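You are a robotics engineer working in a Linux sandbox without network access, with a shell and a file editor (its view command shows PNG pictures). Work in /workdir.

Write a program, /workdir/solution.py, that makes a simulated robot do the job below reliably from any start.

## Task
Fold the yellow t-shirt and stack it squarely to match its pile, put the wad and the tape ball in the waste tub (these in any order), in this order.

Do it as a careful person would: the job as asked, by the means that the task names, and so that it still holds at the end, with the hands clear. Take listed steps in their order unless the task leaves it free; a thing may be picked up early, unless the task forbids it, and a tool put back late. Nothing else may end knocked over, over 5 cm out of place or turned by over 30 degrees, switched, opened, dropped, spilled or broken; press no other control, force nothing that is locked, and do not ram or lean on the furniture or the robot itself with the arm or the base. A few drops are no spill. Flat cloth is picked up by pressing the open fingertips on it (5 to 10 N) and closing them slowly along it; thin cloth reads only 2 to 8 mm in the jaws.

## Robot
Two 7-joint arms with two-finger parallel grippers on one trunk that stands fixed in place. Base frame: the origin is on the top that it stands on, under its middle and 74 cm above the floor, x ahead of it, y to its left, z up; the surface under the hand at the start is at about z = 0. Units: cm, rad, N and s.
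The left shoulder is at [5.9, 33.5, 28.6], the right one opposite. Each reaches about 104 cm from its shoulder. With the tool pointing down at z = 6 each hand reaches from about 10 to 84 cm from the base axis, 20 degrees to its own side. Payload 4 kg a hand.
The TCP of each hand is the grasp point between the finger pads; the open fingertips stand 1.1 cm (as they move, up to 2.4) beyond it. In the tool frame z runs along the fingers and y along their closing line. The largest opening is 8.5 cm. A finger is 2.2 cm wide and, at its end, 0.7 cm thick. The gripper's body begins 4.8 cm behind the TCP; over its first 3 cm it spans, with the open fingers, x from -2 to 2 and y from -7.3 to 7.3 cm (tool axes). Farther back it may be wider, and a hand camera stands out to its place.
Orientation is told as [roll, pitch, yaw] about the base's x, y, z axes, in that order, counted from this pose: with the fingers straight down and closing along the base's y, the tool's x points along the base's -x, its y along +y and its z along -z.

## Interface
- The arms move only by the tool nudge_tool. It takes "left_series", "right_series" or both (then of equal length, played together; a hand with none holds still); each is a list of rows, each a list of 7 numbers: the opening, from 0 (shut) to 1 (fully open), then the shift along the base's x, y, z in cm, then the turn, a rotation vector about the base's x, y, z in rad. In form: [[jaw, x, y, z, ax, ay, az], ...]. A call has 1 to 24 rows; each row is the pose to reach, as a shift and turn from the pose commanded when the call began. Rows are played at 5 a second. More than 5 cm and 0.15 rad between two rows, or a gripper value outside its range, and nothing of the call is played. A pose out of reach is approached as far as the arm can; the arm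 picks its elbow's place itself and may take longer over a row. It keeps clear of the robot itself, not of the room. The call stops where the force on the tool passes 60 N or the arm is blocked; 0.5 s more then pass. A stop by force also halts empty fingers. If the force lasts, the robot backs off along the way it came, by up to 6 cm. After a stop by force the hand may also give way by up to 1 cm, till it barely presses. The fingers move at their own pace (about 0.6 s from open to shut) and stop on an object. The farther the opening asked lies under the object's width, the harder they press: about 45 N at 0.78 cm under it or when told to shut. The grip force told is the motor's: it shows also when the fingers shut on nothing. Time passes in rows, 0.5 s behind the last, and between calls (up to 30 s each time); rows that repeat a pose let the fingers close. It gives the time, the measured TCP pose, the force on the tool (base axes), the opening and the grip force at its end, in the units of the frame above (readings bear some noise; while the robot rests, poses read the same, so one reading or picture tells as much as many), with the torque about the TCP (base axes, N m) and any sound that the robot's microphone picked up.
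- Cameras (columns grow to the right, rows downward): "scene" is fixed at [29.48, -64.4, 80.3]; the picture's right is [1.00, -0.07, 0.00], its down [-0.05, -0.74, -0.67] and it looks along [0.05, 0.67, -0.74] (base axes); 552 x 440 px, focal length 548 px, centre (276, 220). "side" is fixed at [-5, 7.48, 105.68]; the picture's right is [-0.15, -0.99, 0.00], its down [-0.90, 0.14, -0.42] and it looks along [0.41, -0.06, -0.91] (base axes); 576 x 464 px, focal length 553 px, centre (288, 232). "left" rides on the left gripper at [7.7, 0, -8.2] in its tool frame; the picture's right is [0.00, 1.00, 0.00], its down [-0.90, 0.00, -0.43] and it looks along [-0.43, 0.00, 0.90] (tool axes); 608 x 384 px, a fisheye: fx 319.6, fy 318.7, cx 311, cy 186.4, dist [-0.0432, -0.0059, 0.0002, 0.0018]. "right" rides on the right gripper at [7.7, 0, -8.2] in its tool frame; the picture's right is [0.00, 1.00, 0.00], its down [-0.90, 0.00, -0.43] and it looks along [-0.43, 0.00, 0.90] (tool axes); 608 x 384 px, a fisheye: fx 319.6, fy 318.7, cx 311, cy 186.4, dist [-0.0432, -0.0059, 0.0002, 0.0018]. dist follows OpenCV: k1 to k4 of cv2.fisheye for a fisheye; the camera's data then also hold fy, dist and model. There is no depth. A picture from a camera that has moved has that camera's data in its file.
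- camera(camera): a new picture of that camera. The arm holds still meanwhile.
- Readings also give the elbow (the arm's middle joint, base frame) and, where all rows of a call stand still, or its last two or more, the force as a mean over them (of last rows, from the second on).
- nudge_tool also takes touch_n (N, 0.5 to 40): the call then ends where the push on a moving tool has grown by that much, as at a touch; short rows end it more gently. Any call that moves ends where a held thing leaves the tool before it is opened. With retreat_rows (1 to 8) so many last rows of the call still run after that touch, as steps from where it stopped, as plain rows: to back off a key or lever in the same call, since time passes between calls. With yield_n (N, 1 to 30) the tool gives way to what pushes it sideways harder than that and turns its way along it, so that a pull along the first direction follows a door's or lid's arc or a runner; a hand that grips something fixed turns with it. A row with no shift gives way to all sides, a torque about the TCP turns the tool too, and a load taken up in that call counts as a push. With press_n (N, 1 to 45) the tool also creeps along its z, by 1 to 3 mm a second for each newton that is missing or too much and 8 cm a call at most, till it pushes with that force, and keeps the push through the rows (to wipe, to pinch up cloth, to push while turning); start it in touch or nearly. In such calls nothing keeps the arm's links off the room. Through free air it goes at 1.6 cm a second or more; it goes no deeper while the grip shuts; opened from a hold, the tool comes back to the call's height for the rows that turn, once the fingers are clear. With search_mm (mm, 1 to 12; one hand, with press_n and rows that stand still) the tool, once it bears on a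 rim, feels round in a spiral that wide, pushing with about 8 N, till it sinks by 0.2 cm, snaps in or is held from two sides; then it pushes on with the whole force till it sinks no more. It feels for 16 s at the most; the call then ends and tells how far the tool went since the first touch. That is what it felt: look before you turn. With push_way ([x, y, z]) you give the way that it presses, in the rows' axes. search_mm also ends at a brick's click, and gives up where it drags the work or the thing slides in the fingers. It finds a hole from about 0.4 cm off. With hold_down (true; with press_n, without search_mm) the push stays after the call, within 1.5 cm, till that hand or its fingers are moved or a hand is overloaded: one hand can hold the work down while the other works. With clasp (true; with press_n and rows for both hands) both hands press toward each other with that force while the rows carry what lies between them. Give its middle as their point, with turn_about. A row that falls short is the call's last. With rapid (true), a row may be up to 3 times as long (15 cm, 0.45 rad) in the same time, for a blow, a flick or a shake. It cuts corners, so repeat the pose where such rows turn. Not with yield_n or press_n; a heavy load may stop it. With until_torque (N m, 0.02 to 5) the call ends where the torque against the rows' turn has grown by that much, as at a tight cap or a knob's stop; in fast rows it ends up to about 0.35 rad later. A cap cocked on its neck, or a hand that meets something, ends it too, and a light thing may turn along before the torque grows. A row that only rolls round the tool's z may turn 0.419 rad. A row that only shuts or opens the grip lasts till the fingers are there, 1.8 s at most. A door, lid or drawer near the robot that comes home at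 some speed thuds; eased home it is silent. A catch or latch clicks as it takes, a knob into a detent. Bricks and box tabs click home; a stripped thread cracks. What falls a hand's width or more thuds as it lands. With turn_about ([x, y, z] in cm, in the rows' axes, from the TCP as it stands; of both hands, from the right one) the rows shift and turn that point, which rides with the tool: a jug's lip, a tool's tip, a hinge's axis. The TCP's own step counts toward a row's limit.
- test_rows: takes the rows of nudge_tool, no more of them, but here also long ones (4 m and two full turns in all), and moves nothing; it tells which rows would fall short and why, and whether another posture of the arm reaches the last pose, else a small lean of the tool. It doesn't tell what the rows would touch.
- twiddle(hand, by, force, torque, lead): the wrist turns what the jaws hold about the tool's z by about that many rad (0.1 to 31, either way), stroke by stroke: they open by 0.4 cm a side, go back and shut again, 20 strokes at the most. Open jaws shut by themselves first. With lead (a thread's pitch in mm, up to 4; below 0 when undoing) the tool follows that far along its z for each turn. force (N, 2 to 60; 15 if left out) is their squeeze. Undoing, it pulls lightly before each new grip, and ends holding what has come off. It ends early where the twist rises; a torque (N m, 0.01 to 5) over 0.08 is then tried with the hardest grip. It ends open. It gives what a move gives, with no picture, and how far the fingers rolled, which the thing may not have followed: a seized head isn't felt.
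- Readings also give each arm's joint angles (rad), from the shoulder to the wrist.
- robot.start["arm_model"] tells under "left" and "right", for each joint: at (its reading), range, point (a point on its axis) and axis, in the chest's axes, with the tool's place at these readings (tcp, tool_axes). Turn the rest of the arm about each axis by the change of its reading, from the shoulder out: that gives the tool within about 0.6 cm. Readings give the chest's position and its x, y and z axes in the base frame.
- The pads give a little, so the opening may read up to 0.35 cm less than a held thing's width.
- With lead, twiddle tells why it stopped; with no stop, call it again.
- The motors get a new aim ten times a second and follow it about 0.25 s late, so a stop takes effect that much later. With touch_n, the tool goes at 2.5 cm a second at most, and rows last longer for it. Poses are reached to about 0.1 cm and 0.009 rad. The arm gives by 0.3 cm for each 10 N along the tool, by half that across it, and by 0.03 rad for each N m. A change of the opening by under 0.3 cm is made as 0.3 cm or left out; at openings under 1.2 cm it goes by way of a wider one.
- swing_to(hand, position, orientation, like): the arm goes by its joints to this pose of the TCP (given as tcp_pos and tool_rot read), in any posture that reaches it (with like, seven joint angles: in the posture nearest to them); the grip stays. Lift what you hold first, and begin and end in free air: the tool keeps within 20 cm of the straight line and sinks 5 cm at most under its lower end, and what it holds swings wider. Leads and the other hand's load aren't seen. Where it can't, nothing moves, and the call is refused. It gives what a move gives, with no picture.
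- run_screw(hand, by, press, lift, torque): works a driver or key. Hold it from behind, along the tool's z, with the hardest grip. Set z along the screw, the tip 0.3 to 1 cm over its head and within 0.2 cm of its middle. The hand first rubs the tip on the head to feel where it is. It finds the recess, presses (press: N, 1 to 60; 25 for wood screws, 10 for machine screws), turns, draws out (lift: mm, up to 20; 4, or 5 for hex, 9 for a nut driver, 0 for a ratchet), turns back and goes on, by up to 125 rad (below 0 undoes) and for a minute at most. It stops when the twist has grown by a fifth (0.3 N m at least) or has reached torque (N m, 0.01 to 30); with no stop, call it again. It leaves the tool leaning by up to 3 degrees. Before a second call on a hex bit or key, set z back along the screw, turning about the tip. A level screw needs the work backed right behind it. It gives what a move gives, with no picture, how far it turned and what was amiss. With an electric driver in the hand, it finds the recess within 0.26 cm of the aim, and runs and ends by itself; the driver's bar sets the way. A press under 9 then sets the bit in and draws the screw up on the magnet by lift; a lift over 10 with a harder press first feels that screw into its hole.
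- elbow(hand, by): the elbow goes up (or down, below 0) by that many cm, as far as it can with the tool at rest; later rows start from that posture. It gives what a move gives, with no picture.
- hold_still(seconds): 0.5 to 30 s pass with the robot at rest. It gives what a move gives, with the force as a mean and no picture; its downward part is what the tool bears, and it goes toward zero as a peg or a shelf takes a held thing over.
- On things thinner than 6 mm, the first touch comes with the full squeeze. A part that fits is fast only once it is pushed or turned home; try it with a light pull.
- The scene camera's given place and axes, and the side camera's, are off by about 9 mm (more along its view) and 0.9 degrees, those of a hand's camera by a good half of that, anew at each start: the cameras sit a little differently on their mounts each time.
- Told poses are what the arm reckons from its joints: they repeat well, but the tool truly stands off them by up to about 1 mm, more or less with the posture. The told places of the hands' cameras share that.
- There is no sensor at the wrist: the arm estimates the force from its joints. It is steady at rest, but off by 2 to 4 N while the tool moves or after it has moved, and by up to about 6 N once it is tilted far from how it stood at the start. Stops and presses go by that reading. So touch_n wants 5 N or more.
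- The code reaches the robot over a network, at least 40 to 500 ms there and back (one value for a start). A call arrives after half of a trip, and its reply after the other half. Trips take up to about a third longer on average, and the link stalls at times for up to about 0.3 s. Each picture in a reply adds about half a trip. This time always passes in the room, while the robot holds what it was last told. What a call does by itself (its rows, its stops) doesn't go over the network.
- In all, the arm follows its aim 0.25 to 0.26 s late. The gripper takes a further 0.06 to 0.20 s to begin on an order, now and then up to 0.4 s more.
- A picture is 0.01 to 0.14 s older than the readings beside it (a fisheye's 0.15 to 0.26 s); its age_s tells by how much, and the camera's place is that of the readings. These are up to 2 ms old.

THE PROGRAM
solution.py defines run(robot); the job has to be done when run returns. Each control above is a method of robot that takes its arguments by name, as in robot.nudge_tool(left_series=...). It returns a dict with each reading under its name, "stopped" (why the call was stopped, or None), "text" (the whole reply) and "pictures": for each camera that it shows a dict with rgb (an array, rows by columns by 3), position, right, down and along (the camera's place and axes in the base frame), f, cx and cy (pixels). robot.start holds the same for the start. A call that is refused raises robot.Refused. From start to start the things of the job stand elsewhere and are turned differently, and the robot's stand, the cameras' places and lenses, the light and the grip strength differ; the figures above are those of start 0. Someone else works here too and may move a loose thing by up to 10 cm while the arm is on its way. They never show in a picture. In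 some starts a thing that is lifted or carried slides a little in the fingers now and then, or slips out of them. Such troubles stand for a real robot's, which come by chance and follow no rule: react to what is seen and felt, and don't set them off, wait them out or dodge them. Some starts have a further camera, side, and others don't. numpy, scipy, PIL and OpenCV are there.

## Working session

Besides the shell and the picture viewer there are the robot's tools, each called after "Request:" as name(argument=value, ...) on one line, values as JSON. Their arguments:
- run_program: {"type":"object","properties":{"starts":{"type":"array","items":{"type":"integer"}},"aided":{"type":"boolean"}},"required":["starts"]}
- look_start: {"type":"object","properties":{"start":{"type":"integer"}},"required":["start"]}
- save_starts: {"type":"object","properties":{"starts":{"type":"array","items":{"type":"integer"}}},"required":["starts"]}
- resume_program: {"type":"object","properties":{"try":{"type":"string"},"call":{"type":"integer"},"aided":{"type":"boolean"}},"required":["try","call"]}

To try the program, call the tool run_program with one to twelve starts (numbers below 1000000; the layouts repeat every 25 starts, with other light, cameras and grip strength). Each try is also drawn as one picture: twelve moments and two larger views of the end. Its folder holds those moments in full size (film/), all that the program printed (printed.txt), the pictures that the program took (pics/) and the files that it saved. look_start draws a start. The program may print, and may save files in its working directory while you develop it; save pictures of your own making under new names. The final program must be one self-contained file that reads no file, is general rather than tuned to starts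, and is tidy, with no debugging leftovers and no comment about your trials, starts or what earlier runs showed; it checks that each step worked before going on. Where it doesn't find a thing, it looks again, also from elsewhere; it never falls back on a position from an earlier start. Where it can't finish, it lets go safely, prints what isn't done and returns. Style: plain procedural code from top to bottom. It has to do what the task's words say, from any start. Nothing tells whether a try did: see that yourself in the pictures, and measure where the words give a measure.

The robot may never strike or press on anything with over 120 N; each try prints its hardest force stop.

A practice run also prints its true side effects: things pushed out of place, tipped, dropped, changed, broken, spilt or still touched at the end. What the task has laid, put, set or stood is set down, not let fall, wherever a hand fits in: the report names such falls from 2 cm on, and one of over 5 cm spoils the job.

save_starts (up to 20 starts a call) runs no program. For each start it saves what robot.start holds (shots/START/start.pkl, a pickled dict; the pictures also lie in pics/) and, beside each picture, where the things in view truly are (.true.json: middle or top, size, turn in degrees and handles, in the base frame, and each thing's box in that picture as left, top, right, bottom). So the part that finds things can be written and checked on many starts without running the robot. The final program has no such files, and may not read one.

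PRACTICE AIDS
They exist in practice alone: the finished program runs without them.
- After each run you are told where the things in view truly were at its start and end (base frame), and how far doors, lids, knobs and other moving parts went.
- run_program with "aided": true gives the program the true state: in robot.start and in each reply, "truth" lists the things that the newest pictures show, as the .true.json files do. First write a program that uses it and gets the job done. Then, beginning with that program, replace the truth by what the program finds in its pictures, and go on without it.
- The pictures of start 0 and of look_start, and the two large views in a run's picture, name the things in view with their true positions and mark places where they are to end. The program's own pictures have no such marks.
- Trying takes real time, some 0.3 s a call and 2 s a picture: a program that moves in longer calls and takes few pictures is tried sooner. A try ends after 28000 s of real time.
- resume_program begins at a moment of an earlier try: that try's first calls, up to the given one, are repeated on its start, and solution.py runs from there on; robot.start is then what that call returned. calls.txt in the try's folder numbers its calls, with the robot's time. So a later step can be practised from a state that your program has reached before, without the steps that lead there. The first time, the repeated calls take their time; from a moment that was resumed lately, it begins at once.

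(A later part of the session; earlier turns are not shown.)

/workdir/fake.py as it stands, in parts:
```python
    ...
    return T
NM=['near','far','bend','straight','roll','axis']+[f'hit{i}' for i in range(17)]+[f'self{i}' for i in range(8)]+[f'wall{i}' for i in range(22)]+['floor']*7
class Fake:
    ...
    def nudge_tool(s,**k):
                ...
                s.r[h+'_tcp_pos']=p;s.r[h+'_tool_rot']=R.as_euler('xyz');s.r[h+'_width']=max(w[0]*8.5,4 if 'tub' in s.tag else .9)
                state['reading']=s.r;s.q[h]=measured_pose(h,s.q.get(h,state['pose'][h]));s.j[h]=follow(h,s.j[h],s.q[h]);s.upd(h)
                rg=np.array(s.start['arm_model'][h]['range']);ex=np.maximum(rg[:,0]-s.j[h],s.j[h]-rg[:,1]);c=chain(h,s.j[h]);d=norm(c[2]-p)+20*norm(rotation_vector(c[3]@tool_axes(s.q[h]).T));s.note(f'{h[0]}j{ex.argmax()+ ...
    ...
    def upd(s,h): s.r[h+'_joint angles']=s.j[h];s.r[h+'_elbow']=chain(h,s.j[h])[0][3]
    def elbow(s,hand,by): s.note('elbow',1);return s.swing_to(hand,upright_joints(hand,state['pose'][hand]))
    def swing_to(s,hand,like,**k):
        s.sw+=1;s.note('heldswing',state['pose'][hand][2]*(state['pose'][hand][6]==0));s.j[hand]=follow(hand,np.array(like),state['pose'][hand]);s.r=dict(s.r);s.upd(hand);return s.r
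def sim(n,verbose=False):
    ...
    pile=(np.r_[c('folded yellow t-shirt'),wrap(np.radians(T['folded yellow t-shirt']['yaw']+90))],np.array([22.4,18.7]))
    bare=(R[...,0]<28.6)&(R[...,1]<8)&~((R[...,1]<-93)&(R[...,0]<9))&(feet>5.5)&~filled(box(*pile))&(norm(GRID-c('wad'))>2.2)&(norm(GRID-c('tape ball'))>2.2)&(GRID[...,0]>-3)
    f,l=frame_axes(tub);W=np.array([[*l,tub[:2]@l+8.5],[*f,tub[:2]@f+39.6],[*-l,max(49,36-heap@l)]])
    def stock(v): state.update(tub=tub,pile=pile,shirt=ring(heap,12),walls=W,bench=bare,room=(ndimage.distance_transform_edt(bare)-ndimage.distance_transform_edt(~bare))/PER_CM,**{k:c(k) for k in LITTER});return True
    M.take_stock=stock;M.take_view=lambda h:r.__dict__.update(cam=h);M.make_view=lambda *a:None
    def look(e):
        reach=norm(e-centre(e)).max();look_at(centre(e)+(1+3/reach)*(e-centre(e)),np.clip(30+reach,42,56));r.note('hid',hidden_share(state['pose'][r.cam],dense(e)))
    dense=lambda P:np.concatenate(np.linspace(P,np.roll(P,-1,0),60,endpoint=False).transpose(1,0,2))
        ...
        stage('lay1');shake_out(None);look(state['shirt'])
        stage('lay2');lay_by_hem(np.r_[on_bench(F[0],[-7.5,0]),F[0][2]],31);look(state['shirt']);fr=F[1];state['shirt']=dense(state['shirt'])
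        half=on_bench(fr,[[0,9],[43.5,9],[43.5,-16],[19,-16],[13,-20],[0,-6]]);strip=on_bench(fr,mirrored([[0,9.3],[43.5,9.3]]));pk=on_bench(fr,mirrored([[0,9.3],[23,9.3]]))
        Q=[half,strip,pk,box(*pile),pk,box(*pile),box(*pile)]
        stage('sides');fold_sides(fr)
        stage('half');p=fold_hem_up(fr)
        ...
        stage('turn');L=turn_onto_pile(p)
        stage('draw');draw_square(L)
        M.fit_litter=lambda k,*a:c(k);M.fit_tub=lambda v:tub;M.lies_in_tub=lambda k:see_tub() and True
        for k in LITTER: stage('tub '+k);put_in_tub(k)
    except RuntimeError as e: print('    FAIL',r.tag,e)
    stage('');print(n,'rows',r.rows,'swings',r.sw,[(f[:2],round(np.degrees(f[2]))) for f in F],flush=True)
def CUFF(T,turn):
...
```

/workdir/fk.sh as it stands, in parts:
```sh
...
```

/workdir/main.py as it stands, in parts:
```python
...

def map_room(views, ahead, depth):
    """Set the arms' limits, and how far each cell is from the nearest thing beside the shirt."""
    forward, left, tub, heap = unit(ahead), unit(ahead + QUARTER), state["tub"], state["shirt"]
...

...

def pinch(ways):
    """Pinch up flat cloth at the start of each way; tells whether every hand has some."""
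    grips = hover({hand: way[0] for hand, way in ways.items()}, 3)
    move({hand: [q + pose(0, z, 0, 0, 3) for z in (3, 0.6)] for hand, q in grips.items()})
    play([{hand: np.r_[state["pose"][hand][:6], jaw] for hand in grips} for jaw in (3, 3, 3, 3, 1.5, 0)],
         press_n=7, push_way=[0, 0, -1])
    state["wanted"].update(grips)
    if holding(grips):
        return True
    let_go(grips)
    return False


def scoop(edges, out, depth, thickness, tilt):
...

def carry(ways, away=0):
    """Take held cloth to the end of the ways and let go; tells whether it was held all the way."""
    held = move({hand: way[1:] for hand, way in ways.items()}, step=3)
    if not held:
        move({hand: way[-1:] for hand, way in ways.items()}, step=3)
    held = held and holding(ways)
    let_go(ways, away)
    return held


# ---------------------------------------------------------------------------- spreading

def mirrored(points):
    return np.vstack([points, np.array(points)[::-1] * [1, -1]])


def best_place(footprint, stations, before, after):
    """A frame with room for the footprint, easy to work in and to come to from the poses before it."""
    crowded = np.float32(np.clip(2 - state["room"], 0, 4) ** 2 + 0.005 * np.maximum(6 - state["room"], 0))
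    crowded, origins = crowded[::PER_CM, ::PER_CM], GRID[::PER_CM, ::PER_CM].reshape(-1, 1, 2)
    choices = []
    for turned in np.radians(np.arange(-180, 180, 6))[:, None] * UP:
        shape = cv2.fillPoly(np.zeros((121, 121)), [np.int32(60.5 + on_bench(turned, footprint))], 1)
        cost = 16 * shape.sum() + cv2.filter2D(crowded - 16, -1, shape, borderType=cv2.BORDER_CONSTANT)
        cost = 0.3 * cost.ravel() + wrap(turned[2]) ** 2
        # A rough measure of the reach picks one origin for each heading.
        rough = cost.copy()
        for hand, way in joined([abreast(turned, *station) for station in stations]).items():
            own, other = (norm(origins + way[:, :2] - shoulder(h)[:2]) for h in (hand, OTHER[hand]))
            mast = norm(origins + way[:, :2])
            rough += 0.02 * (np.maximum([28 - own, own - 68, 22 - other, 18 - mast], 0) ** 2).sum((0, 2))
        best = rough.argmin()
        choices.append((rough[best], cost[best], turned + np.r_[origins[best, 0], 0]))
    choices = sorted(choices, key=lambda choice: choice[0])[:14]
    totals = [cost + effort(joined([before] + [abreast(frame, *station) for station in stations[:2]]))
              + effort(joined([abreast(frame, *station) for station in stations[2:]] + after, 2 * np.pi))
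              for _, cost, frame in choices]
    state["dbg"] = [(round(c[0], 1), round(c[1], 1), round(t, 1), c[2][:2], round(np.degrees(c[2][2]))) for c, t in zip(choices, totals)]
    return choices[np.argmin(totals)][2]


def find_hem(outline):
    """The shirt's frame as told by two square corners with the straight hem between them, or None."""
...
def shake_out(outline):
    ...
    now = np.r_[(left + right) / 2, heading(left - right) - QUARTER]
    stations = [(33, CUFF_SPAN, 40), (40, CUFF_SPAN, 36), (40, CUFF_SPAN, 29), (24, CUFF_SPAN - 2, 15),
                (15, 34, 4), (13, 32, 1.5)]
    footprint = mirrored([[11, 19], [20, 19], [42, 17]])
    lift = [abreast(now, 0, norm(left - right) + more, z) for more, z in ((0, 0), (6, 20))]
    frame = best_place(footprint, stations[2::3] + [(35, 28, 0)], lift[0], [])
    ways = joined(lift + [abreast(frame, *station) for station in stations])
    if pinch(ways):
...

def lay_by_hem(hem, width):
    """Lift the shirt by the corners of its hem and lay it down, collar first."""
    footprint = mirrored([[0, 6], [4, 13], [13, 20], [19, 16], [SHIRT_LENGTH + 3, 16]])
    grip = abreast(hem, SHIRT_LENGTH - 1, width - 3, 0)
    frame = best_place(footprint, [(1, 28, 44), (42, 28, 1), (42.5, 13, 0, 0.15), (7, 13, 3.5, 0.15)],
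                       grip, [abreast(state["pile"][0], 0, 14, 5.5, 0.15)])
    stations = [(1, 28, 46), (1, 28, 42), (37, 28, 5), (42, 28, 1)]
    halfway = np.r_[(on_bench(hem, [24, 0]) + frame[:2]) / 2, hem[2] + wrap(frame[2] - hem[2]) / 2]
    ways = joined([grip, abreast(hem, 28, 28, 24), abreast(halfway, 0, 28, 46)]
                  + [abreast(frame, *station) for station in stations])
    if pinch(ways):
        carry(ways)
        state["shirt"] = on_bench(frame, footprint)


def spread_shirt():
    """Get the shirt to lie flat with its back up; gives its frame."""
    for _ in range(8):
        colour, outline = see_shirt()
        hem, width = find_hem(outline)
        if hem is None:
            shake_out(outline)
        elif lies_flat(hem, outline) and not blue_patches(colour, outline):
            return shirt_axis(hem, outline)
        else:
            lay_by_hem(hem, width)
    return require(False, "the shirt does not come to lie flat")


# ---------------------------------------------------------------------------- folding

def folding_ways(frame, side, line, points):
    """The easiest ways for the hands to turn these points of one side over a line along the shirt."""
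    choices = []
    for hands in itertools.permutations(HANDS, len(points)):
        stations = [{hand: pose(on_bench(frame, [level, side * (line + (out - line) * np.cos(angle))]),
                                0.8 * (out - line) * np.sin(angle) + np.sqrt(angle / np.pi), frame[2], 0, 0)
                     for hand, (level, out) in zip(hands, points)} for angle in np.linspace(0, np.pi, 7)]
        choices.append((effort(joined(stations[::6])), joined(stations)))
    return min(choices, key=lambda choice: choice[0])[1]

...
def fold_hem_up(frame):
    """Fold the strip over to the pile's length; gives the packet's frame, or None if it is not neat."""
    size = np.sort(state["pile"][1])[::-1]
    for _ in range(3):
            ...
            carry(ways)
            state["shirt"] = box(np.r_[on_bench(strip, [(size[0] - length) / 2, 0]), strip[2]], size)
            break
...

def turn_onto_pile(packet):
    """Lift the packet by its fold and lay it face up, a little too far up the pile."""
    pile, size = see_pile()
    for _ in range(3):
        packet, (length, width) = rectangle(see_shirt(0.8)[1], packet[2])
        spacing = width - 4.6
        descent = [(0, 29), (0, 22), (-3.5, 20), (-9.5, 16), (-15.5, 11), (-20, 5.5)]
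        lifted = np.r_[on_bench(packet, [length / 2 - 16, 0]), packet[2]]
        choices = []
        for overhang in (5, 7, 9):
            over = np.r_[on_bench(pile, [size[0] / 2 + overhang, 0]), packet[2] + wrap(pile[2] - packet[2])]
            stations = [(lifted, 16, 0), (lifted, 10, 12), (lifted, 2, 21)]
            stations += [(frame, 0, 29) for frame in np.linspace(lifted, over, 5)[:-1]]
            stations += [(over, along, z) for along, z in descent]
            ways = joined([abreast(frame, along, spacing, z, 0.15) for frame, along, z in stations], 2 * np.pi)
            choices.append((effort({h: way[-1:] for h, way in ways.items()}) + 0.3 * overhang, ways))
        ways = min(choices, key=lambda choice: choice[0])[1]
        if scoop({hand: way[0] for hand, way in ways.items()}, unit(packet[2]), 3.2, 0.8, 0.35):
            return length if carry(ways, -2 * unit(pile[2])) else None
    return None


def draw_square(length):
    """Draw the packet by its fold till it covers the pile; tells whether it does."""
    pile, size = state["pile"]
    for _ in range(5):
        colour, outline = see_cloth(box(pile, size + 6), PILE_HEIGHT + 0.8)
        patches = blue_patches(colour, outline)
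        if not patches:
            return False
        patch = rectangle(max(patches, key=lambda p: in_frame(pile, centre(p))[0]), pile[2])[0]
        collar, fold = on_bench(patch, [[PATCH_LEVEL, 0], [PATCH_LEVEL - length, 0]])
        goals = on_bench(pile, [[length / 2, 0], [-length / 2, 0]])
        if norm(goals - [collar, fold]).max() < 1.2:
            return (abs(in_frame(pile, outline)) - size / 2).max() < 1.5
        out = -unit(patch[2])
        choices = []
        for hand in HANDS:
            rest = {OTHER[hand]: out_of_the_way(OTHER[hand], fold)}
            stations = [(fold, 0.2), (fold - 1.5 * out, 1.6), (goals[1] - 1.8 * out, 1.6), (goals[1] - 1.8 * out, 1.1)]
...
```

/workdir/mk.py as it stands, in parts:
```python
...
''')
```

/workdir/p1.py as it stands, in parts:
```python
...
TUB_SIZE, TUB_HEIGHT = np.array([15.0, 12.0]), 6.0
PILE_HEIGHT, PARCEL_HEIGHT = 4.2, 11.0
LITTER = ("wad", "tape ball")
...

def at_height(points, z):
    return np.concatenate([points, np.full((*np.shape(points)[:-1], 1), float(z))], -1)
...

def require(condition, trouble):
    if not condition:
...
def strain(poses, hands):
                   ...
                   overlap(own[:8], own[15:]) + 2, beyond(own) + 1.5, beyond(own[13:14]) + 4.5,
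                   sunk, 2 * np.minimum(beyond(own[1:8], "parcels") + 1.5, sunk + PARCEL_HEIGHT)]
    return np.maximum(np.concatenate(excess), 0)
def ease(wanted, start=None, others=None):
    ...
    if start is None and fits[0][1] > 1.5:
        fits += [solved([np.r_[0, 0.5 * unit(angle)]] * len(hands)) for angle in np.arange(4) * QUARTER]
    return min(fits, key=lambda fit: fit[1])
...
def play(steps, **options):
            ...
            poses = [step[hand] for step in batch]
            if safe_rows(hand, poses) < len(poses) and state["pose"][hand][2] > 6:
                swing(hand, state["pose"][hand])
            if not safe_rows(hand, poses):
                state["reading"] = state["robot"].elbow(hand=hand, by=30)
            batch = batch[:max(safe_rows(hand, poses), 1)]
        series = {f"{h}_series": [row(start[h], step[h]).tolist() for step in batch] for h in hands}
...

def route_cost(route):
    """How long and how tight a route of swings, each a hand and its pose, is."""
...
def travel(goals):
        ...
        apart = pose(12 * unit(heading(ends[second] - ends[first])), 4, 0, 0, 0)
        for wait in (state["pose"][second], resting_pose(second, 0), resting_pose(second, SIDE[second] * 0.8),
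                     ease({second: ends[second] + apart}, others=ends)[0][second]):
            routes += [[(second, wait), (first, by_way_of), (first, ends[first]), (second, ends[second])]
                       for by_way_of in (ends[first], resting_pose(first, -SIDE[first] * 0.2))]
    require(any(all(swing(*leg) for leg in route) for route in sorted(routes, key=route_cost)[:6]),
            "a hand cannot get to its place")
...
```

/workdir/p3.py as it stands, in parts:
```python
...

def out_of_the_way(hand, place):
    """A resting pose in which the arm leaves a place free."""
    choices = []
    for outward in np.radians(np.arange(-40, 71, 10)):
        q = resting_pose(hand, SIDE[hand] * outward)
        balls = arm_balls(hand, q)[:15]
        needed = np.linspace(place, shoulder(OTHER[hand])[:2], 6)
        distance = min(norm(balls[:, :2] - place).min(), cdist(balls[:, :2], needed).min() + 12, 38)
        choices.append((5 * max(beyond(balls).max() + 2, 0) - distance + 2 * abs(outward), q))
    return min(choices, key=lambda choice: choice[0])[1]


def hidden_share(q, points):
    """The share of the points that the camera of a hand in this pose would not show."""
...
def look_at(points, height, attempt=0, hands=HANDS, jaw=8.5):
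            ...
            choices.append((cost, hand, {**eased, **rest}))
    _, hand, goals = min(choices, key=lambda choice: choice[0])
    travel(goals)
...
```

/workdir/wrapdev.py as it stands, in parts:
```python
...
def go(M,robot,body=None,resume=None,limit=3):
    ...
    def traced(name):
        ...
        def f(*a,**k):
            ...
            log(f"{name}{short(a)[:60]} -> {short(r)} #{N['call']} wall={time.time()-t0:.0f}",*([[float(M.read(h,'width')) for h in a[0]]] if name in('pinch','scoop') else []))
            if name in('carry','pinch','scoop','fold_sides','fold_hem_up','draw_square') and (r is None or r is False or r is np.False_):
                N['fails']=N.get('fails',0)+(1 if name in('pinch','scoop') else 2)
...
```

```bash
cd /workdir && cat > e3.py <<'EOF'
from ed import *
fn('''
def pinch(ways):
    """Pinch up flat cloth at the start of each way; tells whether every hand has some."""
    grips = hover({hand: way[0] for hand, way in ways.items()}, 3)
    if move({hand: [q + pose(0, z, 0, 0, 3) for z in (3, 0.6)] for hand, q in grips.items()}, touch_n=15):
        play([{hand: np.r_[state["pose"][hand][:6], jaw] for hand in grips} for jaw in (3, 3, 3, 3, 1.5, 0)],
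             press_n=7, push_way=[0, 0, -1])
        state["wanted"].update(grips)
        if holding(grips):
            return True
    let_go(grips)
    return False
''')
rep('''    stations = [(33, CUFF_SPAN, 40), (40, CUFF_SPAN, 36), (40, CUFF_SPAN, 29), (24, CUFF_SPAN - 2, 15),
                (15, 34, 4), (13, 32, 1.5)]
    footprint = mirrored([[11, 19], [20, 19], [42, 17]])''','''    stations = [(42, CUFF_SPAN, 41), (48, CUFF_SPAN, 38), (26, CUFF_SPAN, 28), (14, CUFF_SPAN - 2, 16),
                (9, 34, 4), (8, 32, 1.5)]
    footprint = mirrored([[6, 19], [16, 19], [36, 17], [47, 15]])''')
rep('stations[2::3] + [(35, 28, 0)]','stations[1::4] + [(33, 28, 0)]')
fn('''
def folding_ways(frame, side, points):
    """The easiest ways for the hands to turn points (level, out) of one side over their fold lines."""
    choices = []
    for hands in itertools.permutations(HANDS, len(points)):
        stations = [{hand: pose(on_bench(frame, [level, side * (line + (out - line) * np.cos(angle))]),
                                0.8 * (out - line) * np.sin(angle) + np.sqrt(angle / np.pi), frame[2], 0, 0)
                     for hand, (level, out, line) in zip(hands, points)} for angle in np.linspace(0, np.pi, 7)]
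        choices.append((effort(joined(stations[::6])), joined(stations)))
    return min(choices, key=lambda choice: choice[0])[1]


def fold_side(frame, side):
    """Fold one side in to the pile's width, by its sleeve and its hem; tells whether both are in."""
    half = state["size"][1] / 2
    for _ in range(4):
        level, across = in_frame(frame, state["shirt"]).T
        sleeve = np.argmax(np.minimum(side * across, 19.5) - 0.4 * abs(level - SLEEVE_LEVEL))
        hem = half_width(frame, state["shirt"], side, SHIRT_LENGTH - 3, SHIRT_LENGTH - 1)
        points = [(level[sleeve], min(side * across[sleeve], 19.5) - 1.5, half + 1),
                  (SHIRT_LENGTH - 2, hem - 1.15, half + 0.4)]
        points = [point for point in points if point[1] > half + 1.2]
        if not points:
            return True
        ways = folding_ways(frame, side, [(level, out, min(line, out - 2)) for level, out, line in points])
        if pinch(ways):
            carry(ways)
        see_shirt()
    return False
''')
rm('fold_sides')
rep('size = np.sort(state["pile"][1])[::-1]','size = state["size"]')
rep('''    map_room(views, ahead, depth)
''','''    state["size"] = np.sort(state["pile"][1])[::-1]
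    map_room(views, ahead, depth)
''')
fn('''
def turn_onto_pile(packet):
    """Lift the packet by its fold and lay it face up on the pile; tells whether it got there."""
    pile = see_pile()[0]
    for _ in range(3):
        packet, (length, width) = rectangle(see_shirt(0.8)[1], packet[2])
        hang = length - 2.8
        lifted = np.r_[on_bench(packet, [length / 2 - 16, 0]), packet[2]]
        over = np.r_[on_bench(pile, [length / 2, 0]), packet[2] + wrap(pile[2] - packet[2])]
        stations = [(lifted, 16, 0), (lifted, 10, 12), (lifted, 3, 21)]
        stations += [(frame, 3, hang + 9) for frame in np.linspace(lifted, over, 5)]
        # The loose ends are drawn up over the pile's edge, so that none of them turns under.
        stations += [(over, along, z) for along, z in ((3, hang + 2.5), (-4, hang + 1.5), (7 - hang, 15),
                                                       (3 - hang, 10), (-hang, PILE_HEIGHT + 1.3))]
        ways = joined([abreast(frame, along, width - 4.6, z, 0.15) for frame, along, z in stations], 2 * np.pi)
        if scoop({hand: way[0] for hand, way in ways.items()}, unit(packet[2]), 3.2, 0.8, 0.35):
            return carry(ways, -1.5 * unit(pile[2]))
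    return False


def covers_pile():
    """Whether the packet lies face up on the pile, edge on edge."""
    pile, size = state["pile"][0], state["size"]
    colour, outline = see_cloth(box(pile, size + 6), PILE_HEIGHT + 0.8)
    patches = [in_frame(pile, centre(patch)) for patch in blue_patches(colour, outline)]
    return (len(patches) == 1 and norm(patches[0] - [size[0] / 2 - PATCH_LEVEL, 0]) < 2.2
            and (abs(in_frame(pile, outline)) - size / 2).max() < 2)


def fold_and_stack():
    for _ in range(4):
        frame = spread_shirt()
        packet = fold_hem_up(frame) if fold_side(frame, 1) and fold_side(frame, -1) else None
        if packet is not None and turn_onto_pile(packet):
            if not covers_pile():
                print("Not done: the shirt does not lie squarely on its pile.")
            return
    require(False, "the shirt does not come out neat")
''')
rm('draw_square')
EOF
python e3.py && python - <<'EOF'
s=open('fake.py').read()
s=s.replace("+['floor']*7","+['floor']*7+['parcel']*7")
s=s.replace("state['reading']=s.r;s.q[h]=measured_pose(h,s.q.get(h,state['pose'][h]));","state['reading']=s.r;s.q[h]=measured_pose(h,0);")
s=s.replace("return s.swing_to(hand,upright_joints(hand,state['pose'][hand]))","return s.swing_to(hand,upright_joints(hand,state['pose'][hand]),s.r[hand+'_tcp_pos'],s.r[hand+'_tool_rot'])")
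a=s.index("    def swing_to");b=s.index("def sim")
s=s[:a]+'''    def swing_to(s,hand,like,position,orientation):
        s.sw+=1;s.calls+=1;s.note('heldswing',state['pose'][hand][2]*(state['pose'][hand][6]==0 and 'tub' not in s.tag))
        q=pose_of(hand,like,np.array(position),Rotation.from_euler('xyz',orientation).as_matrix()@FINGERS_DOWN,0);j=follow(hand,np.array(like),q)
        c=chain(hand,j)
        if norm(c[2]-position)+20*norm(rotation_vector(c[3]@tool_axes(q).T))>.3: s.note('UNREACH',1)
        s.t+=1+abs(j-s.j[hand]).max()*3
        for jj in np.linspace(s.j[hand],j,20):
            s.q[hand]=pose_of(hand,jj,*chain(hand,jj)[2:],0);e=strain({h:s.q.get(h,state['pose'][h]) for h in HANDS},[hand]);e[:6]=0;s.note('sw'+hand[0]+NM[e.argmax()],e.max()*(e.max()>2.0));s.note('sink',10-s.q[hand][2])
        s.j[hand]=j;s.q[hand]=q;s.r=dict(s.r);s.r[hand+'_tcp_pos']=np.array(position);s.r[hand+'_tool_rot']=orientation;s.upd(hand);return s.r
'''+s[b:]
s=s.replace("s.sw=0;","s.sw=0;s.t=0;").replace("walls=W,","walls=W,parcels=W[1:2]-[0,0,11],size=pile[1],")
s=s.replace("stage('sides');fold_sides(fr)","stage('sides');fold_side(fr,1);fold_side(fr,-1)").replace("stage('draw');draw_square(L)","stage('check');covers_pile()").replace("M.fit_tub=lambda v:tub","M.fit_tub=lambda *v:tub").replace("'swings',r.sw,","'swings',r.sw,round(r.t),").replace("on_bench(F[0],[-7.5,0])","on_bench(F[0],[-9.5,0])")
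open('fake.py','w').write(s)
s=open('wrapdev.py').read()
s=s.replace("'fold_sides'","'fold_side'").replace("'draw_square'","'covers_pile'").replace("'fold_hem_up','covers_pile') and","'fold_hem_up') and")
open('wrapdev.py','w').write(s)
EOF
time bash fk.sh 0 8 13 1; grep cpu /tmp/fk{0,8,13,1}.txt
```

```text
   lay1 20  hid=0.1 at=[44.,33.,18.,3.1,0.,0.] [22.9,-17.9,43.2,-3.7,0.4,-0.2]
   lay2 26 lay_by_hem>carry Rbend=4.0 rj6=0.7 at=[19.2,0.5,46.,1.4,0.,0.] [13.5,-26.4,46.,-1.8,-0.1,-0.1]
   lay2 27 lay_by_hem>carry rj6=0.4 Rbend=3.7 at=[19.2,1.7,46.,1.3,0.,0.] [12.1,-24.8,46.,-1.8,-0.1,-0.1]
   lay2 34  hid=0.1 at=[44.,33.,18.,3.1,0.,0.] [29.1,-20.,44.1,-2.6,0.2,0.1]
0 rows 380 swings 51 275 [(([ 11., -32.]), 18), (([11., -4.]), -30)]
   lay1 20  hid=0.1 at=[44.,33.,18.,3.1,0.,0.] [27.6,-18.8,43.2,-3.8,0.3,-0.3]
8 rows 373 swings 46 255 [(([ 15., -34.]), 18), (([ 16., -28.]), 24)]
   lay1 14 shake_out>carry>swing heldswing=7.8 sink=3.7 at=[8.2,0.2,7.8,1.3,-0.2,-0.3] [8.9,-23.1,7.8,-1.6,-0.,-0.4]
   lay1 23  hid=0.1 at=[43.4,39.6,18.,3.3,0.,0.] [22.9,-7.2,44.1,-2.2,0.1,0.2]
   lay2 29 lay_by_hem>carry Rhit3=2.1 at=[35.5,-12.6,2.3,2.8,0.2,-0.1] [8.8,-4.,2.6,-0.,-0.2,0.]
   lay2 36 travel><genexpr>><genexpr>>swing swrhit3=2.0 swrwall3=4.7 at=[44.,33.,18.,3.1,0.,0.] [43.3,-25.4,18.,-2.9,0.,-0.]
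   lay2 37 travel><genexpr>><genexpr>>swing swrwall3=4.7 at=[44.,33.,18.,3.1,0.,0.] [43.3,-25.4,18.,-2.9,0.,-0.]
   lay2 38  hid=0.1 at=[44.,33.,18.,3.1,0.,0.] [17.5,-5.4,44.1,-3.7,0.2,-0.1]
   sides 42 fold_side>pinch Lparcel=3.1 Rparcel=6.3 at=[45.3,-7.6,3.,1.4,-0.,-0.6] [25.6,-29.3,3.,-2.2,0.,-0.4]
   sides 52 travel><genexpr>><genexpr>>swing swlhit10=9.7 at=[18.7,-9.1,14.7,1.4,0.,0.] [16.1,13.4,14.,-2.2,-0.,-0.]
13 rows 409 swings 59 300 [(([32., 22.]), -108), (([38., 13.]), -126)]
   lay1 21  hid=0.1 at=[35.1,4.,44.1,3.3,0.2,0.] [43.4,-39.6,18.,-3.3,0.,0.]
   lay2 34  hid=0.1 at=[35.1,10.6,44.1,2.5,0.2,-0.1] [43.4,-39.6,18.,-3.3,0.,0.]
   turn 78 turn_onto_pile>carry>swing heldswing=29.2 at=[25.8,25.3,29.2,5.,0.,-0.1] [30.4,12.,29.2,-4.4,-0.,0.1]
   turn 81 turn_onto_pile>carry>let_go Rhit1=2.2 at=[8.4,56.8,11.5,4.9,0.,-0.1] [10.6,43.,11.5,-4.5,-0.4,0.2]
   tub tape ball 101 put_in_tub>pick_up Lstraight=2.8 at=[62.4,46.,2.3,3.1,0.5,-0.] [44.,-33.,18.,-3.1,0.,0.]
   tub tape ball 103 put_in_tub>pick_up Lstraight=2.2 at=[62.9,46.,6.6,3.1,0.5,-0.] [44.,-33.,18.,-3.1,0.,0.]
1 rows 385 swings 48 252 [(([15.,  8.]), -12), (([16., -3.]), 24)]
/tmp/fk0.txt:     cpu 32
/tmp/fk8.txt:     cpu 30
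/tmp/fk13.txt:     cpu 41
/tmp/fk1.txt:     cpu 26
real	1m12.896s
user	2m10.297s
sys	0m0.796s
```

```bash
cd /workdir && grep -B2 -m2 STOP runs/021_start13/log.txt | cut -c1-200; cat > e4.py <<'EOF'
from ed import *
fn('''
def best_place(footprint, stations, work):
    """A frame with room for the footprint, in which `work` gives a low cost."""
    crowded = 0.3 * np.clip(2 - state["room"], 0, 4) ** 2 + 0.0015 * np.maximum(6 - state["room"], 0)
    coarse, origins = crowded[::PER_CM, ::PER_CM] - crowded.max(), GRID[::PER_CM, ::PER_CM].reshape(-1, 1, 2)

    def covered(corners):
        return cv2.fillPoly(np.zeros((121, 121)), [np.int32(60.5 + corners)], 1)

    def cost(frame):
        cells = on_bench(frame, np.argwhere(covered(footprint).T) - 60)
        return sample(crowded, cells).sum() + frame[2] ** 2 + work(frame)

    # How far the hands have to reach at the stations picks one origin for each heading.
    choices = []
    for turned in np.radians(np.arange(-180, 180, 10))[:, None] * UP:
        shape = covered(on_bench(turned, footprint))
        rough = cv2.filter2D(coarse, -1, shape, borderType=cv2.BORDER_CONSTANT).ravel()
        rough += crowded.max() * shape.sum() + turned[2] ** 2
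        for hand, way in joined([abreast(turned, *station) for station in stations]).items():
            own, other = (norm(origins + way[:, :2] - shoulder(h)[:2]) for h in (hand, OTHER[hand]))
            mast = norm(origins + way[:, :2])
            rough += 0.02 * (np.maximum([28 - own, own - 68, 22 - other, 18 - mast], 0) ** 2).sum((0, 2))
        choices.append((rough.min(), turned + np.r_[origins[rough.argmin(), 0], 0]))
    best = cheapest((cost(frame), frame) for _, frame in sorted(choices, key=lambda choice: choice[0])[:9])
    for step in (3, 3, 1.5, 1):
        for change in step * np.diag([1, 1, 0.03]):
            change[:2] -= 22 * change[2] * unit(best[1][2] + QUARTER)
            best = cheapest([best] + [(cost(frame), frame) for frame in best[1] + [change, -change]])
    return best[1]
''')
rep('''def require(condition, trouble):''','''def cheapest(choices):
    return min(choices, key=lambda choice: choice[0])


def require(condition, trouble):''')
rep('= min(choices, key=lambda choice: choice[0])','= cheapest(choices)',0)
rep('min(choices, key=lambda choice: choice[0])[1]','cheapest(choices)[1]',0)
rep('''    frame = best_place(footprint, stations[1::4] + [(33, 28, 0)], lift[0], [])
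''','''
    def work(place):
        return (effort(joined(lift[:1] + [abreast(place, *station) for station in stations[1::4]]))
                + effort(joined([abreast(place, 33, 28, 0)])))

    frame = best_place(footprint, stations[1::4], work)
''')
fn('''
def lay_by_hem(hem, width):
    """Lift the shirt by the corners of its hem and lay it down, collar first, where it folds well."""
    footprint = mirrored([[0, 6], [4, 13], [13, 20], [19, 16], [SHIRT_LENGTH + 3, 16]])
    stations = [(1, 28, 46), (1, 28, 42), (37, 28, 5), (42, 28, 1)]
    grip = abreast(hem, SHIRT_LENGTH - 1, width - 3, 0)

    def work(place):
        stacking = [abreast(place, along, 13, 2, 0.15) for along in (42, 7)]
        stacking += [abreast(state["pile"][0], 0, 14, 5.5, 0.15)]
        folds = [(SLEEVE_LEVEL, 18, 10), (SHIRT_LENGTH - 2, 15, 10)]
        return (effort(joined([grip] + [abreast(place, *station) for station in stations[::3]]))
                + sum(folding_ways(place, side, folds)[0] for side in (1, -1))
                + effort(joined(stacking, 2 * np.pi)))

    frame = best_place(footprint, stations[::3] + [(7, 13, 2), (42, 13, 2)], work)
    halfway = np.r_[(on_bench(hem, [24, 0]) + frame[:2]) / 2, hem[2] + wrap(frame[2] - hem[2]) / 2]
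    ways = joined([grip, abreast(hem, 28, 28, 24), abreast(halfway, 0, 28, 46)]
                  + [abreast(frame, *station) for station in stations])
    if pinch(ways):
        carry(ways)
        state["shirt"] = on_bench(frame, footprint)


def folding_ways(frame, side, points):
    """Cost and ways of turning points (level, distance out, fold line) of one side over."""
    places = on_bench(frame, [(level, side * out) for level, out, _ in points])
    hands = min(itertools.permutations(HANDS, len(points)),
                key=lambda order: norm(places - [shoulder(hand)[:2] for hand in order]).sum())
    choices = []
    for order in (hands, hands[::-1])[:1 + (0 < np.ptp(places[:, 1]) < 12)]:
        stations = [{hand: pose(on_bench(frame, [level, side * (line + (out - line) * np.cos(angle))]),
                                0.8 * (out - line) * np.sin(angle) + np.sqrt(angle / np.pi), frame[2], 0, 0)
                     for hand, (level, out, line) in zip(order, points)} for angle in np.linspace(0, np.pi, 7)]
        choices.append((effort(joined(stations[::6])), joined(stations)))
    return cheapest(choices)


def resting_pose(hand, outward, roll=0):
    xy = shoulder(hand)[:2] + 38 * unit(SIDE[hand] * outward)
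    return pose(xy, 18, easy_yaw(hand, xy) - SIDE[hand] * roll, 0, state["pose"][hand][6])
''')
rep('for level, out, line in points])\n','for level, out, line in points])[1]\n')
rm('out_of_the_way') if 0 else None
s=open('p3.py').read();a=s.index('def out_of_the_way');b=s.index('def hidden_share');open('p3.py','w').write(s[:a]+s[b:])
rep('def route_cost(route):','''def out_of_the_way(hand, place):
    """A resting pose in which the arm leaves a place free and the hand has room to turn."""
    choices = []
    for outward in np.radians(np.arange(-40, 71, 10)):
        q = resting_pose(hand, outward)
        balls = arm_balls(hand, q)[:15]
        needed = np.linspace(place, shoulder(OTHER[hand])[:2], 6)
        distance = min(norm(balls[:, :2] - place).min(), cdist(balls[:, :2], needed).min() + 12, 38)
        choices.append((5 * max(beyond(balls[:1])[0] + 11, 0) - distance + 2 * abs(outward), q))
    return cheapest(choices)[1]


def route_cost(route):''')
rep('''        for wait in (state["pose"][second], resting_pose(second, 0), resting_pose(second, SIDE[second] * 0.8),
                     ease({second: ends[second] + apart}, others=ends)[0][second]):
            routes += [[(second, wait), (first, by_way_of), (first, ends[first]), (second, ends[second])]
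                       for by_way_of in (ends[first], resting_pose(first, -SIDE[first] * 0.2))]
''','''        waits = [state["pose"][second], out_of_the_way(second, ends[first][:2]),
                 ease({second: ends[second] + apart}, others=ends)[0][second]]
        detours = [ends[first]] + [resting_pose(first, -0.4, upright_joints(first, poses[first])[6])
                                   for poses in (state["pose"], ends)]
        routes += [[(second, wait), (first, detour), (first, ends[first]), (second, ends[second])]
                   for wait, detour in itertools.product(waits, detours)]
''')
rep('PARCEL_HEIGHT = 4.2, 11.0','PARCEL_HEIGHT = 4.2, 9.0')
EOF
python e4.py; time bash fk.sh 0 12 13 18; grep cpu /tmp/fk{0,12,13,18}.txt
```

```text
    #44 nudge 5 t=140 | [45.  -5.6  5.5] F[ 1. -1.  0.] w2.95 e[29. 12. 57.] j7 1.4 | [ 25.5 -29.6   6.1] F[-1. -0.  5.] w3.04 e[ 22. -27.  67.] j7 0.4
   ! stopped in row 5 (right hand): the force on the tool passed its limit at 60 N (the readings are from after the stop); the commanded pose is now the measured one
   ! STOP stopped in row 5 (right hand): the force on the tool passed its limit at 60 N (the readings are from after the stop); the commanded pose is now the measured one
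--
    #46 nudge 4 t=145 | [45.1 -5.7  2.6] F[ 0. -1.  0.] w3.04 e[30. 11. 55.] j7 1.4 | [ 25.3 -29.4   4.8] F[ 1. -0.  0.] w0.96 e[ 24. -25.  66.] j7 0.4
   ! stopped in row 2 (right hand): the force on the tool passed its limit at 60 N (the readings are from after the stop); the commanded pose is now the measured one
   ! STOP stopped in row 2 (right hand): the force on the tool passed its limit at 60 N (the readings are from after the stop); the commanded pose is now the measured one
   lay1 20  hid=0.1 at=[44.,33.,18.,3.1,0.,0.] [22.4,-18.1,43.2,-3.7,0.4,-0.2]
   lay2 26 lay_by_hem>carry Rbend=3.5 at=[21.5,-0.4,46.,1.3,0.,0.] [15.3,-27.7,46.,-1.8,-0.1,-0.1]
   lay2 27 lay_by_hem>carry Rbend=2.3 at=[22.,3.2,46.,1.2,0.,0.] [11.4,-21.9,46.,-2.,-0.,-0.1]
   lay2 33  hid=0.1 at=[44.,33.,18.,3.1,0.,0.] [35.4,-13.5,44.1,-5.1,-0.,-0.2]
0 rows 377 swings 50 276 [(([  9.82, -30.62]), 14), (([13., -1.]), -40)]
   lay1 13 shake_out>carry lj7=0.7 at=[8.6,-1.7,7.,1.3,-0.2,-0.3] [9.3,-24.4,5.4,-1.6,-0.,-0.5]
   lay1 14 shake_out>carry>swing heldswing=20.8 swlhit3=7.5 swlhit1=4.6 swlhit2=8.1 at=[9.6,-0.8,20.8,1.5,-0.,-0.1] [8.9,-25.9,20.8,-1.7,-0.1,-0.3]
   lay1 15 shake_out>carry Lhit3=5.5 at=[19.1,-11.6,28.2,0.7,-0.1,-0.2] [4.5,-18.4,28.2,-2.5,-0.2,0.]
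   lay1 17 shake_out>carry Lhit15=2.3 at=[49.,-2.3,9.3,-0.5,0.1,-0.1] [16.6,18.4,9.3,-3.7,-0.1,0.1]
   lay1 23  hid=0.1 at=[21.7,-6.5,44.1,3.7,0.2,0.1] [38.9,-14.,18.,-2.6,0.,0.]
   lay2 37 travel><genexpr>><genexpr>>swing swrhit3=2.1 at=[43.4,39.6,18.,3.3,0.,0.] [5.2,-10.6,15.1,-1.,0.,0.]
   lay2 40  hid=0.0 at=[44.,33.,18.,3.1,0.,0.] [17.1,-3.9,44.1,-3.7,0.2,-0.1]
   sides 44 fold_side>pinch Rparcel=6.0 at=[44.4,-3.7,0.7,1.1,-0.,-0.1] [27.1,-27.4,1.2,-2.4,0.,-0.3]
   sides 45 fold_side>pinch Rparcel=6.0 at=[44.4,-3.7,0.7,1.1,-0.,-0.1] [27.1,-27.4,1.2,-2.4,0.,-0.3]
   sides 46 fold_side>carry Rparcel=5.0 at=[43.9,-3.5,2.1,1.1,-0.,-0.1] [26.8,-27.2,1.8,-2.4,0.,-0.3]
12 rows 391 swings 61 328 [(([38.86, 17.5 ]), -123), (([35., 16.]), -120)]
   lay1 14 shake_out>carry>swing heldswing=7.8 sink=3.7 at=[8.2,0.2,7.8,1.3,-0.2,-0.3] [8.9,-23.1,7.8,-1.6,-0.,-0.4]
   lay1 15 shake_out>carry Lhit3=4.6 at=[18.,-14.2,29.2,0.6,-0.2,-0.3] [3.,-16.3,29.2,-2.7,-0.3,0.1]
   lay1 16 shake_out>carry>swing heldswing=31.6 at=[20.5,-18.3,31.6,0.3,-0.,0.] [1.5,-14.2,31.6,-2.8,0.,0.]
   lay1 18 shake_out>carry Lhit15=2.5 at=[47.6,-9.7,10.7,-0.6,0.1,-0.1] [17.3,15.7,10.7,-3.8,0.1,0.1]
   lay1 23  hid=0.1 at=[44.,33.,18.,3.1,0.,0.] [9.8,-9.2,43.2,-3.,0.4,0.1]
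   lay2 36 travel><genexpr>><genexpr>>swing swrhit3=2.1 at=[43.4,39.6,18.,3.3,0.,0.] [5.2,-10.6,15.1,-1.,0.,0.]
   lay2 39  hid=0.0 at=[44.,33.,18.,3.1,0.,0.] [17.1,-3.9,44.1,-3.7,0.2,-0.1]
   sides 43 fold_side>pinch Rparcel=6.0 at=[44.4,-3.7,0.7,1.1,-0.,-0.1] [27.1,-27.4,1.2,-2.4,0.,-0.3]
   sides 44 fold_side>pinch Rparcel=6.0 at=[44.4,-3.7,0.7,1.1,-0.,-0.1] [27.1,-27.4,1.2,-2.4,0.,-0.3]
   sides 45 fold_side>carry Rparcel=5.0 at=[43.9,-3.5,2.1,1.1,-0.,-0.1] [26.8,-27.2,1.8,-2.4,0.,-0.3]
13 rows 398 swings 57 292 [(([40., 12.]), -130), (([35., 16.]), -120)]
   survey 1 travel><genexpr>><genexpr>>swing swlwall8=2.2 at=[39.5,33.7,40.3,6.3,0.3,-0.2] [37.4,-3.8,26.2,0.,0.,0.]
   lay1 14 shake_out>carry lj4=0.4 at=[8.,-1.2,7.,1.3,-0.2,-0.3] [8.7,-23.9,5.4,-1.6,0.,-0.5]
   lay1 16 shake_out>carry Lhit16=2.3 at=[47.4,13.,2.7,-0.3,0.1,-0.] [16.,23.3,2.7,-3.4,-0.,0.1]
   lay1 22  hid=0.1 at=[41.7,46.,18.,3.5,0.,0.] [25.2,-2.9,44.1,-2.1,0.1,0.2]
   sides 42 fold_side>pinch Rparcel=5.9 at=[46.4,-1.7,0.7,1.1,-0.,-0.1] [29.1,-25.4,1.2,-2.3,0.1,-0.2]
   sides 43 fold_side>pinch Rparcel=5.9 at=[46.4,-1.7,0.7,1.1,-0.,-0.1] [29.1,-25.4,1.2,-2.3,0.1,-0.2]
   sides 44 fold_side>carry Rparcel=4.9 at=[45.9,-1.5,2.1,1.1,-0.,-0.1] [28.8,-25.2,1.8,-2.3,0.1,-0.2]
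18 rows 387 swings 60 313 [(([34.38, 26.23]), -108), (([37., 18.]), -120)]
/tmp/fk0.txt:     cpu 33
/tmp/fk12.txt:     cpu 70
/tmp/fk13.txt:     cpu 79
/tmp/fk18.txt:     cpu 67
real	2m18.926s
user	4m9.901s
sys	0m0.449s
```

```bash
cd /workdir && cat > e5.py <<'EOF'
from ed import *
rep('''            if safe_rows(hand, poses) < len(poses) and state["pose"][hand][2] > 6:
                swing(hand, state["pose"][hand])
            if not safe_rows(hand, poses):
                state["reading"] = state["robot"].elbow(hand=hand, by=30)
''','''            aloft = state["pose"][hand][2] > 9
            if safe_rows(hand, poses) < (len(poses) if aloft else 1):
                state["reading"] = state["robot"].elbow(hand=hand, by=30)
                if aloft:
                    swing(hand, state["pose"][hand])
''')
rep('''        fits += [solved([np.r_[0, 0.5 * unit(angle)]] * len(hands)) for angle in np.arange(4) * QUARTER]''','''        fits += [solved([sign * guess] * len(hands)) for guess in np.diag([1, 0.5, 0.5]) for sign in (1, -1)]''')
rep('''def at_height(''','''def moved(frame, along):
    return np.r_[on_bench(frame, [along, 0]), frame[2]]


def frames_between(one, two):
    return np.linspace(one, np.r_[two[:2], one[2] + wrap(two[2] - one[2])], 5)


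def at_height(''')
rep('''    ways = joined(lift + [abreast(frame, *station) for station in stations])''','''    across = [abreast(place, 0, CUFF_SPAN - 8, 40) for place in frames_between(now, moved(frame, 42))[1:-1]]
    ways = joined(lift + across + [abreast(frame, *station) for station in stations])''')
rep('''    halfway = np.r_[(on_bench(hem, [24, 0]) + frame[:2]) / 2, hem[2] + wrap(frame[2] - hem[2]) / 2]
    ways = joined([grip, abreast(hem, 28, 28, 24), abreast(halfway, 0, 28, 46)]
                  + [abreast(frame, *station) for station in stations])''','''    across = [abreast(place, 1, 28, 46) for place in frames_between(moved(hem, 22), frame)[1:-1]]
    ways = joined([grip, abreast(hem, 28, 28, 24)] + across + [abreast(frame, *station) for station in stations])''')
rep('''        lifted = np.r_[on_bench(packet, [length / 2 - 16, 0]), packet[2]]
        over = np.r_[on_bench(pile, [length / 2, 0]), packet[2] + wrap(pile[2] - packet[2])]
''','''        lifted, over = moved(packet, length / 2 - 16), moved(pile, length / 2)
''')
rep('np.linspace(lifted, over, 5)','frames_between(lifted, over)')
rep('box(np.r_[on_bench(strip, [(size[0] - length) / 2, 0]), strip[2]], size)','box(moved(strip, (size[0] - length) / 2), size)')
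rep('''        state["wanted"].update(grips)
''','''        state["wanted"].update(grips)
        for hand, way in ways.items():
            way[:, 3] += grips[hand][3] - way[0, 3]
''')
EOF
python e5.py; sed -i "s/s.note('heldswing',/s.note('heldswing',0*/; s/r.note('hid',hidden_share(state\['pose'\]\[r.cam\],dense(e)))/0/" fake.py; time bash fk.sh 13 18 2 11 16 6
```

```text
   lay1 14 shake_out>carry elbow=1.0 at=[8.2,0.8,11.9,1.5,-0.2,-0.2] [8.9,-23.7,11.9,-1.5,-0.,-0.4]
   lay1 15 shake_out>carry swlhit3=3.9 elbow=1.0 at=[8.9,-11.2,12.6,1.5,-0.1,-0.5] [8.9,-23.7,11.9,-1.5,-0.,-0.4]
   lay1 17 shake_out>carry elbow=1.0 at=[19.5,2.6,40.,1.,-0.,-0.] [-0.2,-29.9,40.,-2.1,0.2,-0.1]
   lay1 18 shake_out>carry swrfloor=2.1 at=[19.5,2.6,40.,1.,-0.,-0.] [0.9,-30.3,40.5,-2.1,0.2,-0.1]
   lay1 20 shake_out>carry Lhit15=2.5 at=[47.6,-9.7,10.7,-0.6,0.1,-0.1] [17.3,15.7,10.7,-3.8,0.1,0.1]
   lay2 39 travel><genexpr>><genexpr>>swing swrhit3=2.1 at=[43.4,39.6,18.,3.3,0.,0.] [5.2,-10.6,15.1,-1.,0.,0.]
   sides 46 fold_side>pinch Rparcel=6.0 at=[44.4,-3.7,0.7,1.1,-0.,-0.1] [27.1,-27.4,1.2,-2.4,0.,-0.3]
   sides 47 fold_side>pinch Rparcel=6.0 at=[44.4,-3.7,0.7,1.1,-0.,-0.1] [27.1,-27.4,1.2,-2.4,0.,-0.3]
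   sides 48 fold_side>carry Rparcel=5.0 at=[43.9,-3.5,2.1,1.1,-0.,-0.1] [26.8,-27.2,1.8,-2.4,0.,-0.3]
13 rows 400 swings 59 300 [(([40., 12.]), -130), (([35., 16.]), -120)]
   survey 1 travel><genexpr>><genexpr>>swing swlwall8=2.2 at=[39.5,33.7,40.3,6.3,0.3,-0.2] [37.4,-3.8,26.2,0.,0.,0.]
   lay1 14 shake_out>carry lj4=0.4 Rself0=2.2 Rbend=3.2 elbow=1.0 at=[19.8,4.2,40.,1.1,0.,0.] [3.3,-30.,40.,-2.,0.2,-0.3]
   lay1 17 shake_out>carry Lhit16=2.3 at=[47.4,13.,2.7,-0.3,0.1,-0.] [16.,23.3,2.7,-3.4,-0.,0.1]
   sides 42 fold_side>pinch Rparcel=5.9 at=[46.4,-1.7,0.7,1.1,-0.,-0.1] [29.1,-25.4,1.2,-2.3,0.1,-0.2]
   sides 43 fold_side>pinch Rparcel=5.9 at=[46.4,-1.7,0.7,1.1,-0.,-0.1] [29.1,-25.4,1.2,-2.3,0.1,-0.2]
   sides 44 fold_side>carry Rparcel=4.9 at=[45.9,-1.5,2.1,1.1,-0.,-0.1] [28.8,-25.2,1.8,-2.3,0.1,-0.2]
18 rows 395 swings 60 314 [(([34.38, 26.23]), -108), (([37., 18.]), -120)]
   turn 78 turn_onto_pile>carry>let_go lj4=0.7 at=[16.5,34.2,11.5,5.,-0.1,-0.4] [21.9,21.3,10.2,-4.3,-0.1,0.1]
2 rows 392 swings 46 234 [(([13.24, -5.37]), 6), (([12.8 ,  0.41]), -25)]
11 rows 379 swings 45 240 [(([14.07, -7.06]), 2), (([12.8 , -0.09]), -25)]
   lay2 26 lay_by_hem>carry Rbend=5.2 rj6=3.4 at=[22.,-3.1,46.,1.3,-0.,0.] [13.6,-29.9,46.,-1.9,-0.2,-0.1]
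   lay2 27 lay_by_hem>carry rj6=2.1 Rbend=5.1 elbow=1.0 at=[22.1,-1.8,46.,1.2,-0.,0.] [12.1,-27.7,46.,-1.9,-0.1,-0.1]
16 rows 385 swings 48 272 [(([  9.67, -33.47]), 13), (([11.74, -1.64]), -47)]
   turn 75 turn_onto_pile>carry elbow=1.0 at=[31.5,29.4,29.2,4.8,0.,-0.1] [32.4,15.5,29.2,-4.6,-0.,0.1]
6 rows 376 swings 47 251 [(([13.96,  4.41]), -1), (([12.07,  1.32]), 12)]
real	3m8.495s
user	6m6.201s
sys	0m0.988s
```

```bash
cd /workdir && cat > e6.py <<'EOF'
from ed import *
rep('sunk, 2 * np.minimum(','sunk, 4 * np.minimum(')
fn('''
def carry(ways, away=0):
    """Take held cloth to the end of the ways and let go; tells whether it was held all the way."""
    ahead = {hand: way[1:] for hand, way in ways.items()}
    while all(len(way) for way in ahead.values()) and not move(ahead, step=3):
        passed = sum(norm((way - state["pose"][hand])[:, :3]) for hand, way in ahead.items()).argmin()
        ahead = {hand: way[passed + 1:] for hand, way in ahead.items()}
    held = holding(ways)
    let_go(ways, away)
    return held


def shake_out(outline):
    """Lift a crumpled shirt by two corners far apart and draw it out so that its hem shows."""
    corners = square_corners(outline, 3)
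    pairs = [(one[0] + two[0] - 0.02 * min(norm(one[1] - two[1]), 25), one, two)
             for one, two in itertools.combinations(corners, 2) if norm(one[1] - two[1]) > 16]
    require(pairs, "the shirt shows no corners")
    right, left = sorted((place + 1.3 * legs.sum(0) for _, place, legs in cheapest(pairs)[1:]),
                         key=lambda point: point[1])
    now = np.r_[(left + right) / 2, heading(left - right) - QUARTER]
    lift = [abreast(now, 0, norm(left - right) + more, z) for more, z in ((0, 0), (6, 20))]
    stations = [(42, CUFF_SPAN, 41), (48, CUFF_SPAN, 38), (26, CUFF_SPAN, 28), (14, CUFF_SPAN - 2, 16),
                (9, 34, 4), (8, 32, 1.5)]
    footprint = mirrored([[6, 19], [16, 19], [36, 17], [47, 15]])

    def ways_to(place):
        across = [abreast(frame, 0, CUFF_SPAN - 8, 40) for frame in frames_between(now, moved(place, 42))[1:-1]]
        return joined(lift + across + [abreast(place, *station) for station in stations])

    def work(place):
        return effort(ways_to(place), 2) + effort(joined([abreast(place, 33, 28, 0)]))

    lay_out(footprint, stations[1::4], ways_to, work)


def lay_by_hem(hem, width):
    """Lift the shirt by the corners of its hem and lay it down, collar first, where it folds well."""
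    lift = [abreast(hem, SHIRT_LENGTH - 1, width - 3, 0), abreast(hem, 34, 28, 24)]
    stations = [(1, 28, 46), (1, 28, 42), (37, 28, 5), (42, 28, 1)]
    footprint = mirrored([[0, 6], [4, 13], [13, 20], [19, 16], [SHIRT_LENGTH + 3, 16]])

    def ways_to(place):
        across = [abreast(frame, 1, 28, 46) for frame in frames_between(moved(hem, 36), place)[1:-1]]
        return joined(lift + across + [abreast(place, *station) for station in stations])

    def work(place):
        folds = [(SLEEVE_LEVEL, 18, 10), (SHIRT_LENGTH - 2, 15, 10)]
        stacking = [abreast(place, along, 13, 2, 0.15) for along in (42, 7)]
        stacking += [abreast(state["pile"][0], 0, 14, 5.5, 0.15)]
        return (effort(ways_to(place), 2) + sum(folding_ways(place, side, folds)[0] for side in (1, -1))
                + effort(joined(stacking, 2 * np.pi)))

    lay_out(footprint, stations[::3] + [(7, 13, 2), (42, 13, 2)], ways_to, work)


def effort(ways, every=1):
    """How awkward it is for the hands to take the poses of their ways."""
    return sum(ease(dict(zip(ways, poses)))[1] for poses in list(zip(*ways.values()))[::every])
''')
rep('effort(joined(stations[::6])), joined(stations)','effort(joined(stations), 6), joined(stations)')
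rep('def find_hem(outline):','''def lay_out(footprint, stations, ways_to, work):
    """Pick the shirt up and take it to the best place for it."""
    place = best_place(footprint, stations, work)
    ways = ways_to(place)
    if pinch(ways):
        carry(ways)
        state["shirt"] = on_bench(place, footprint)


def find_hem(outline):''')
EOF
python e6.py; sed -i "s/s.note('elbow',1);//; s/R\[...,0\]<28.6/R[...,0]<29/; s/tub\[:2\]@f+39.6/tub[:2]@f+40/" fake.py
cat > x2.py <<'EOF'
def body(M):
    def f(robot):
        M.begin(robot);M.survey()
        for n in M.LITTER: M.put_in_tub(n)
    return f
EOF
python mk.py "body=__import__('x2').body(M)"; (bash fk.sh 13 16 > /tmp/fkout.txt 2>&1 &)
```

```text
(no output)
```

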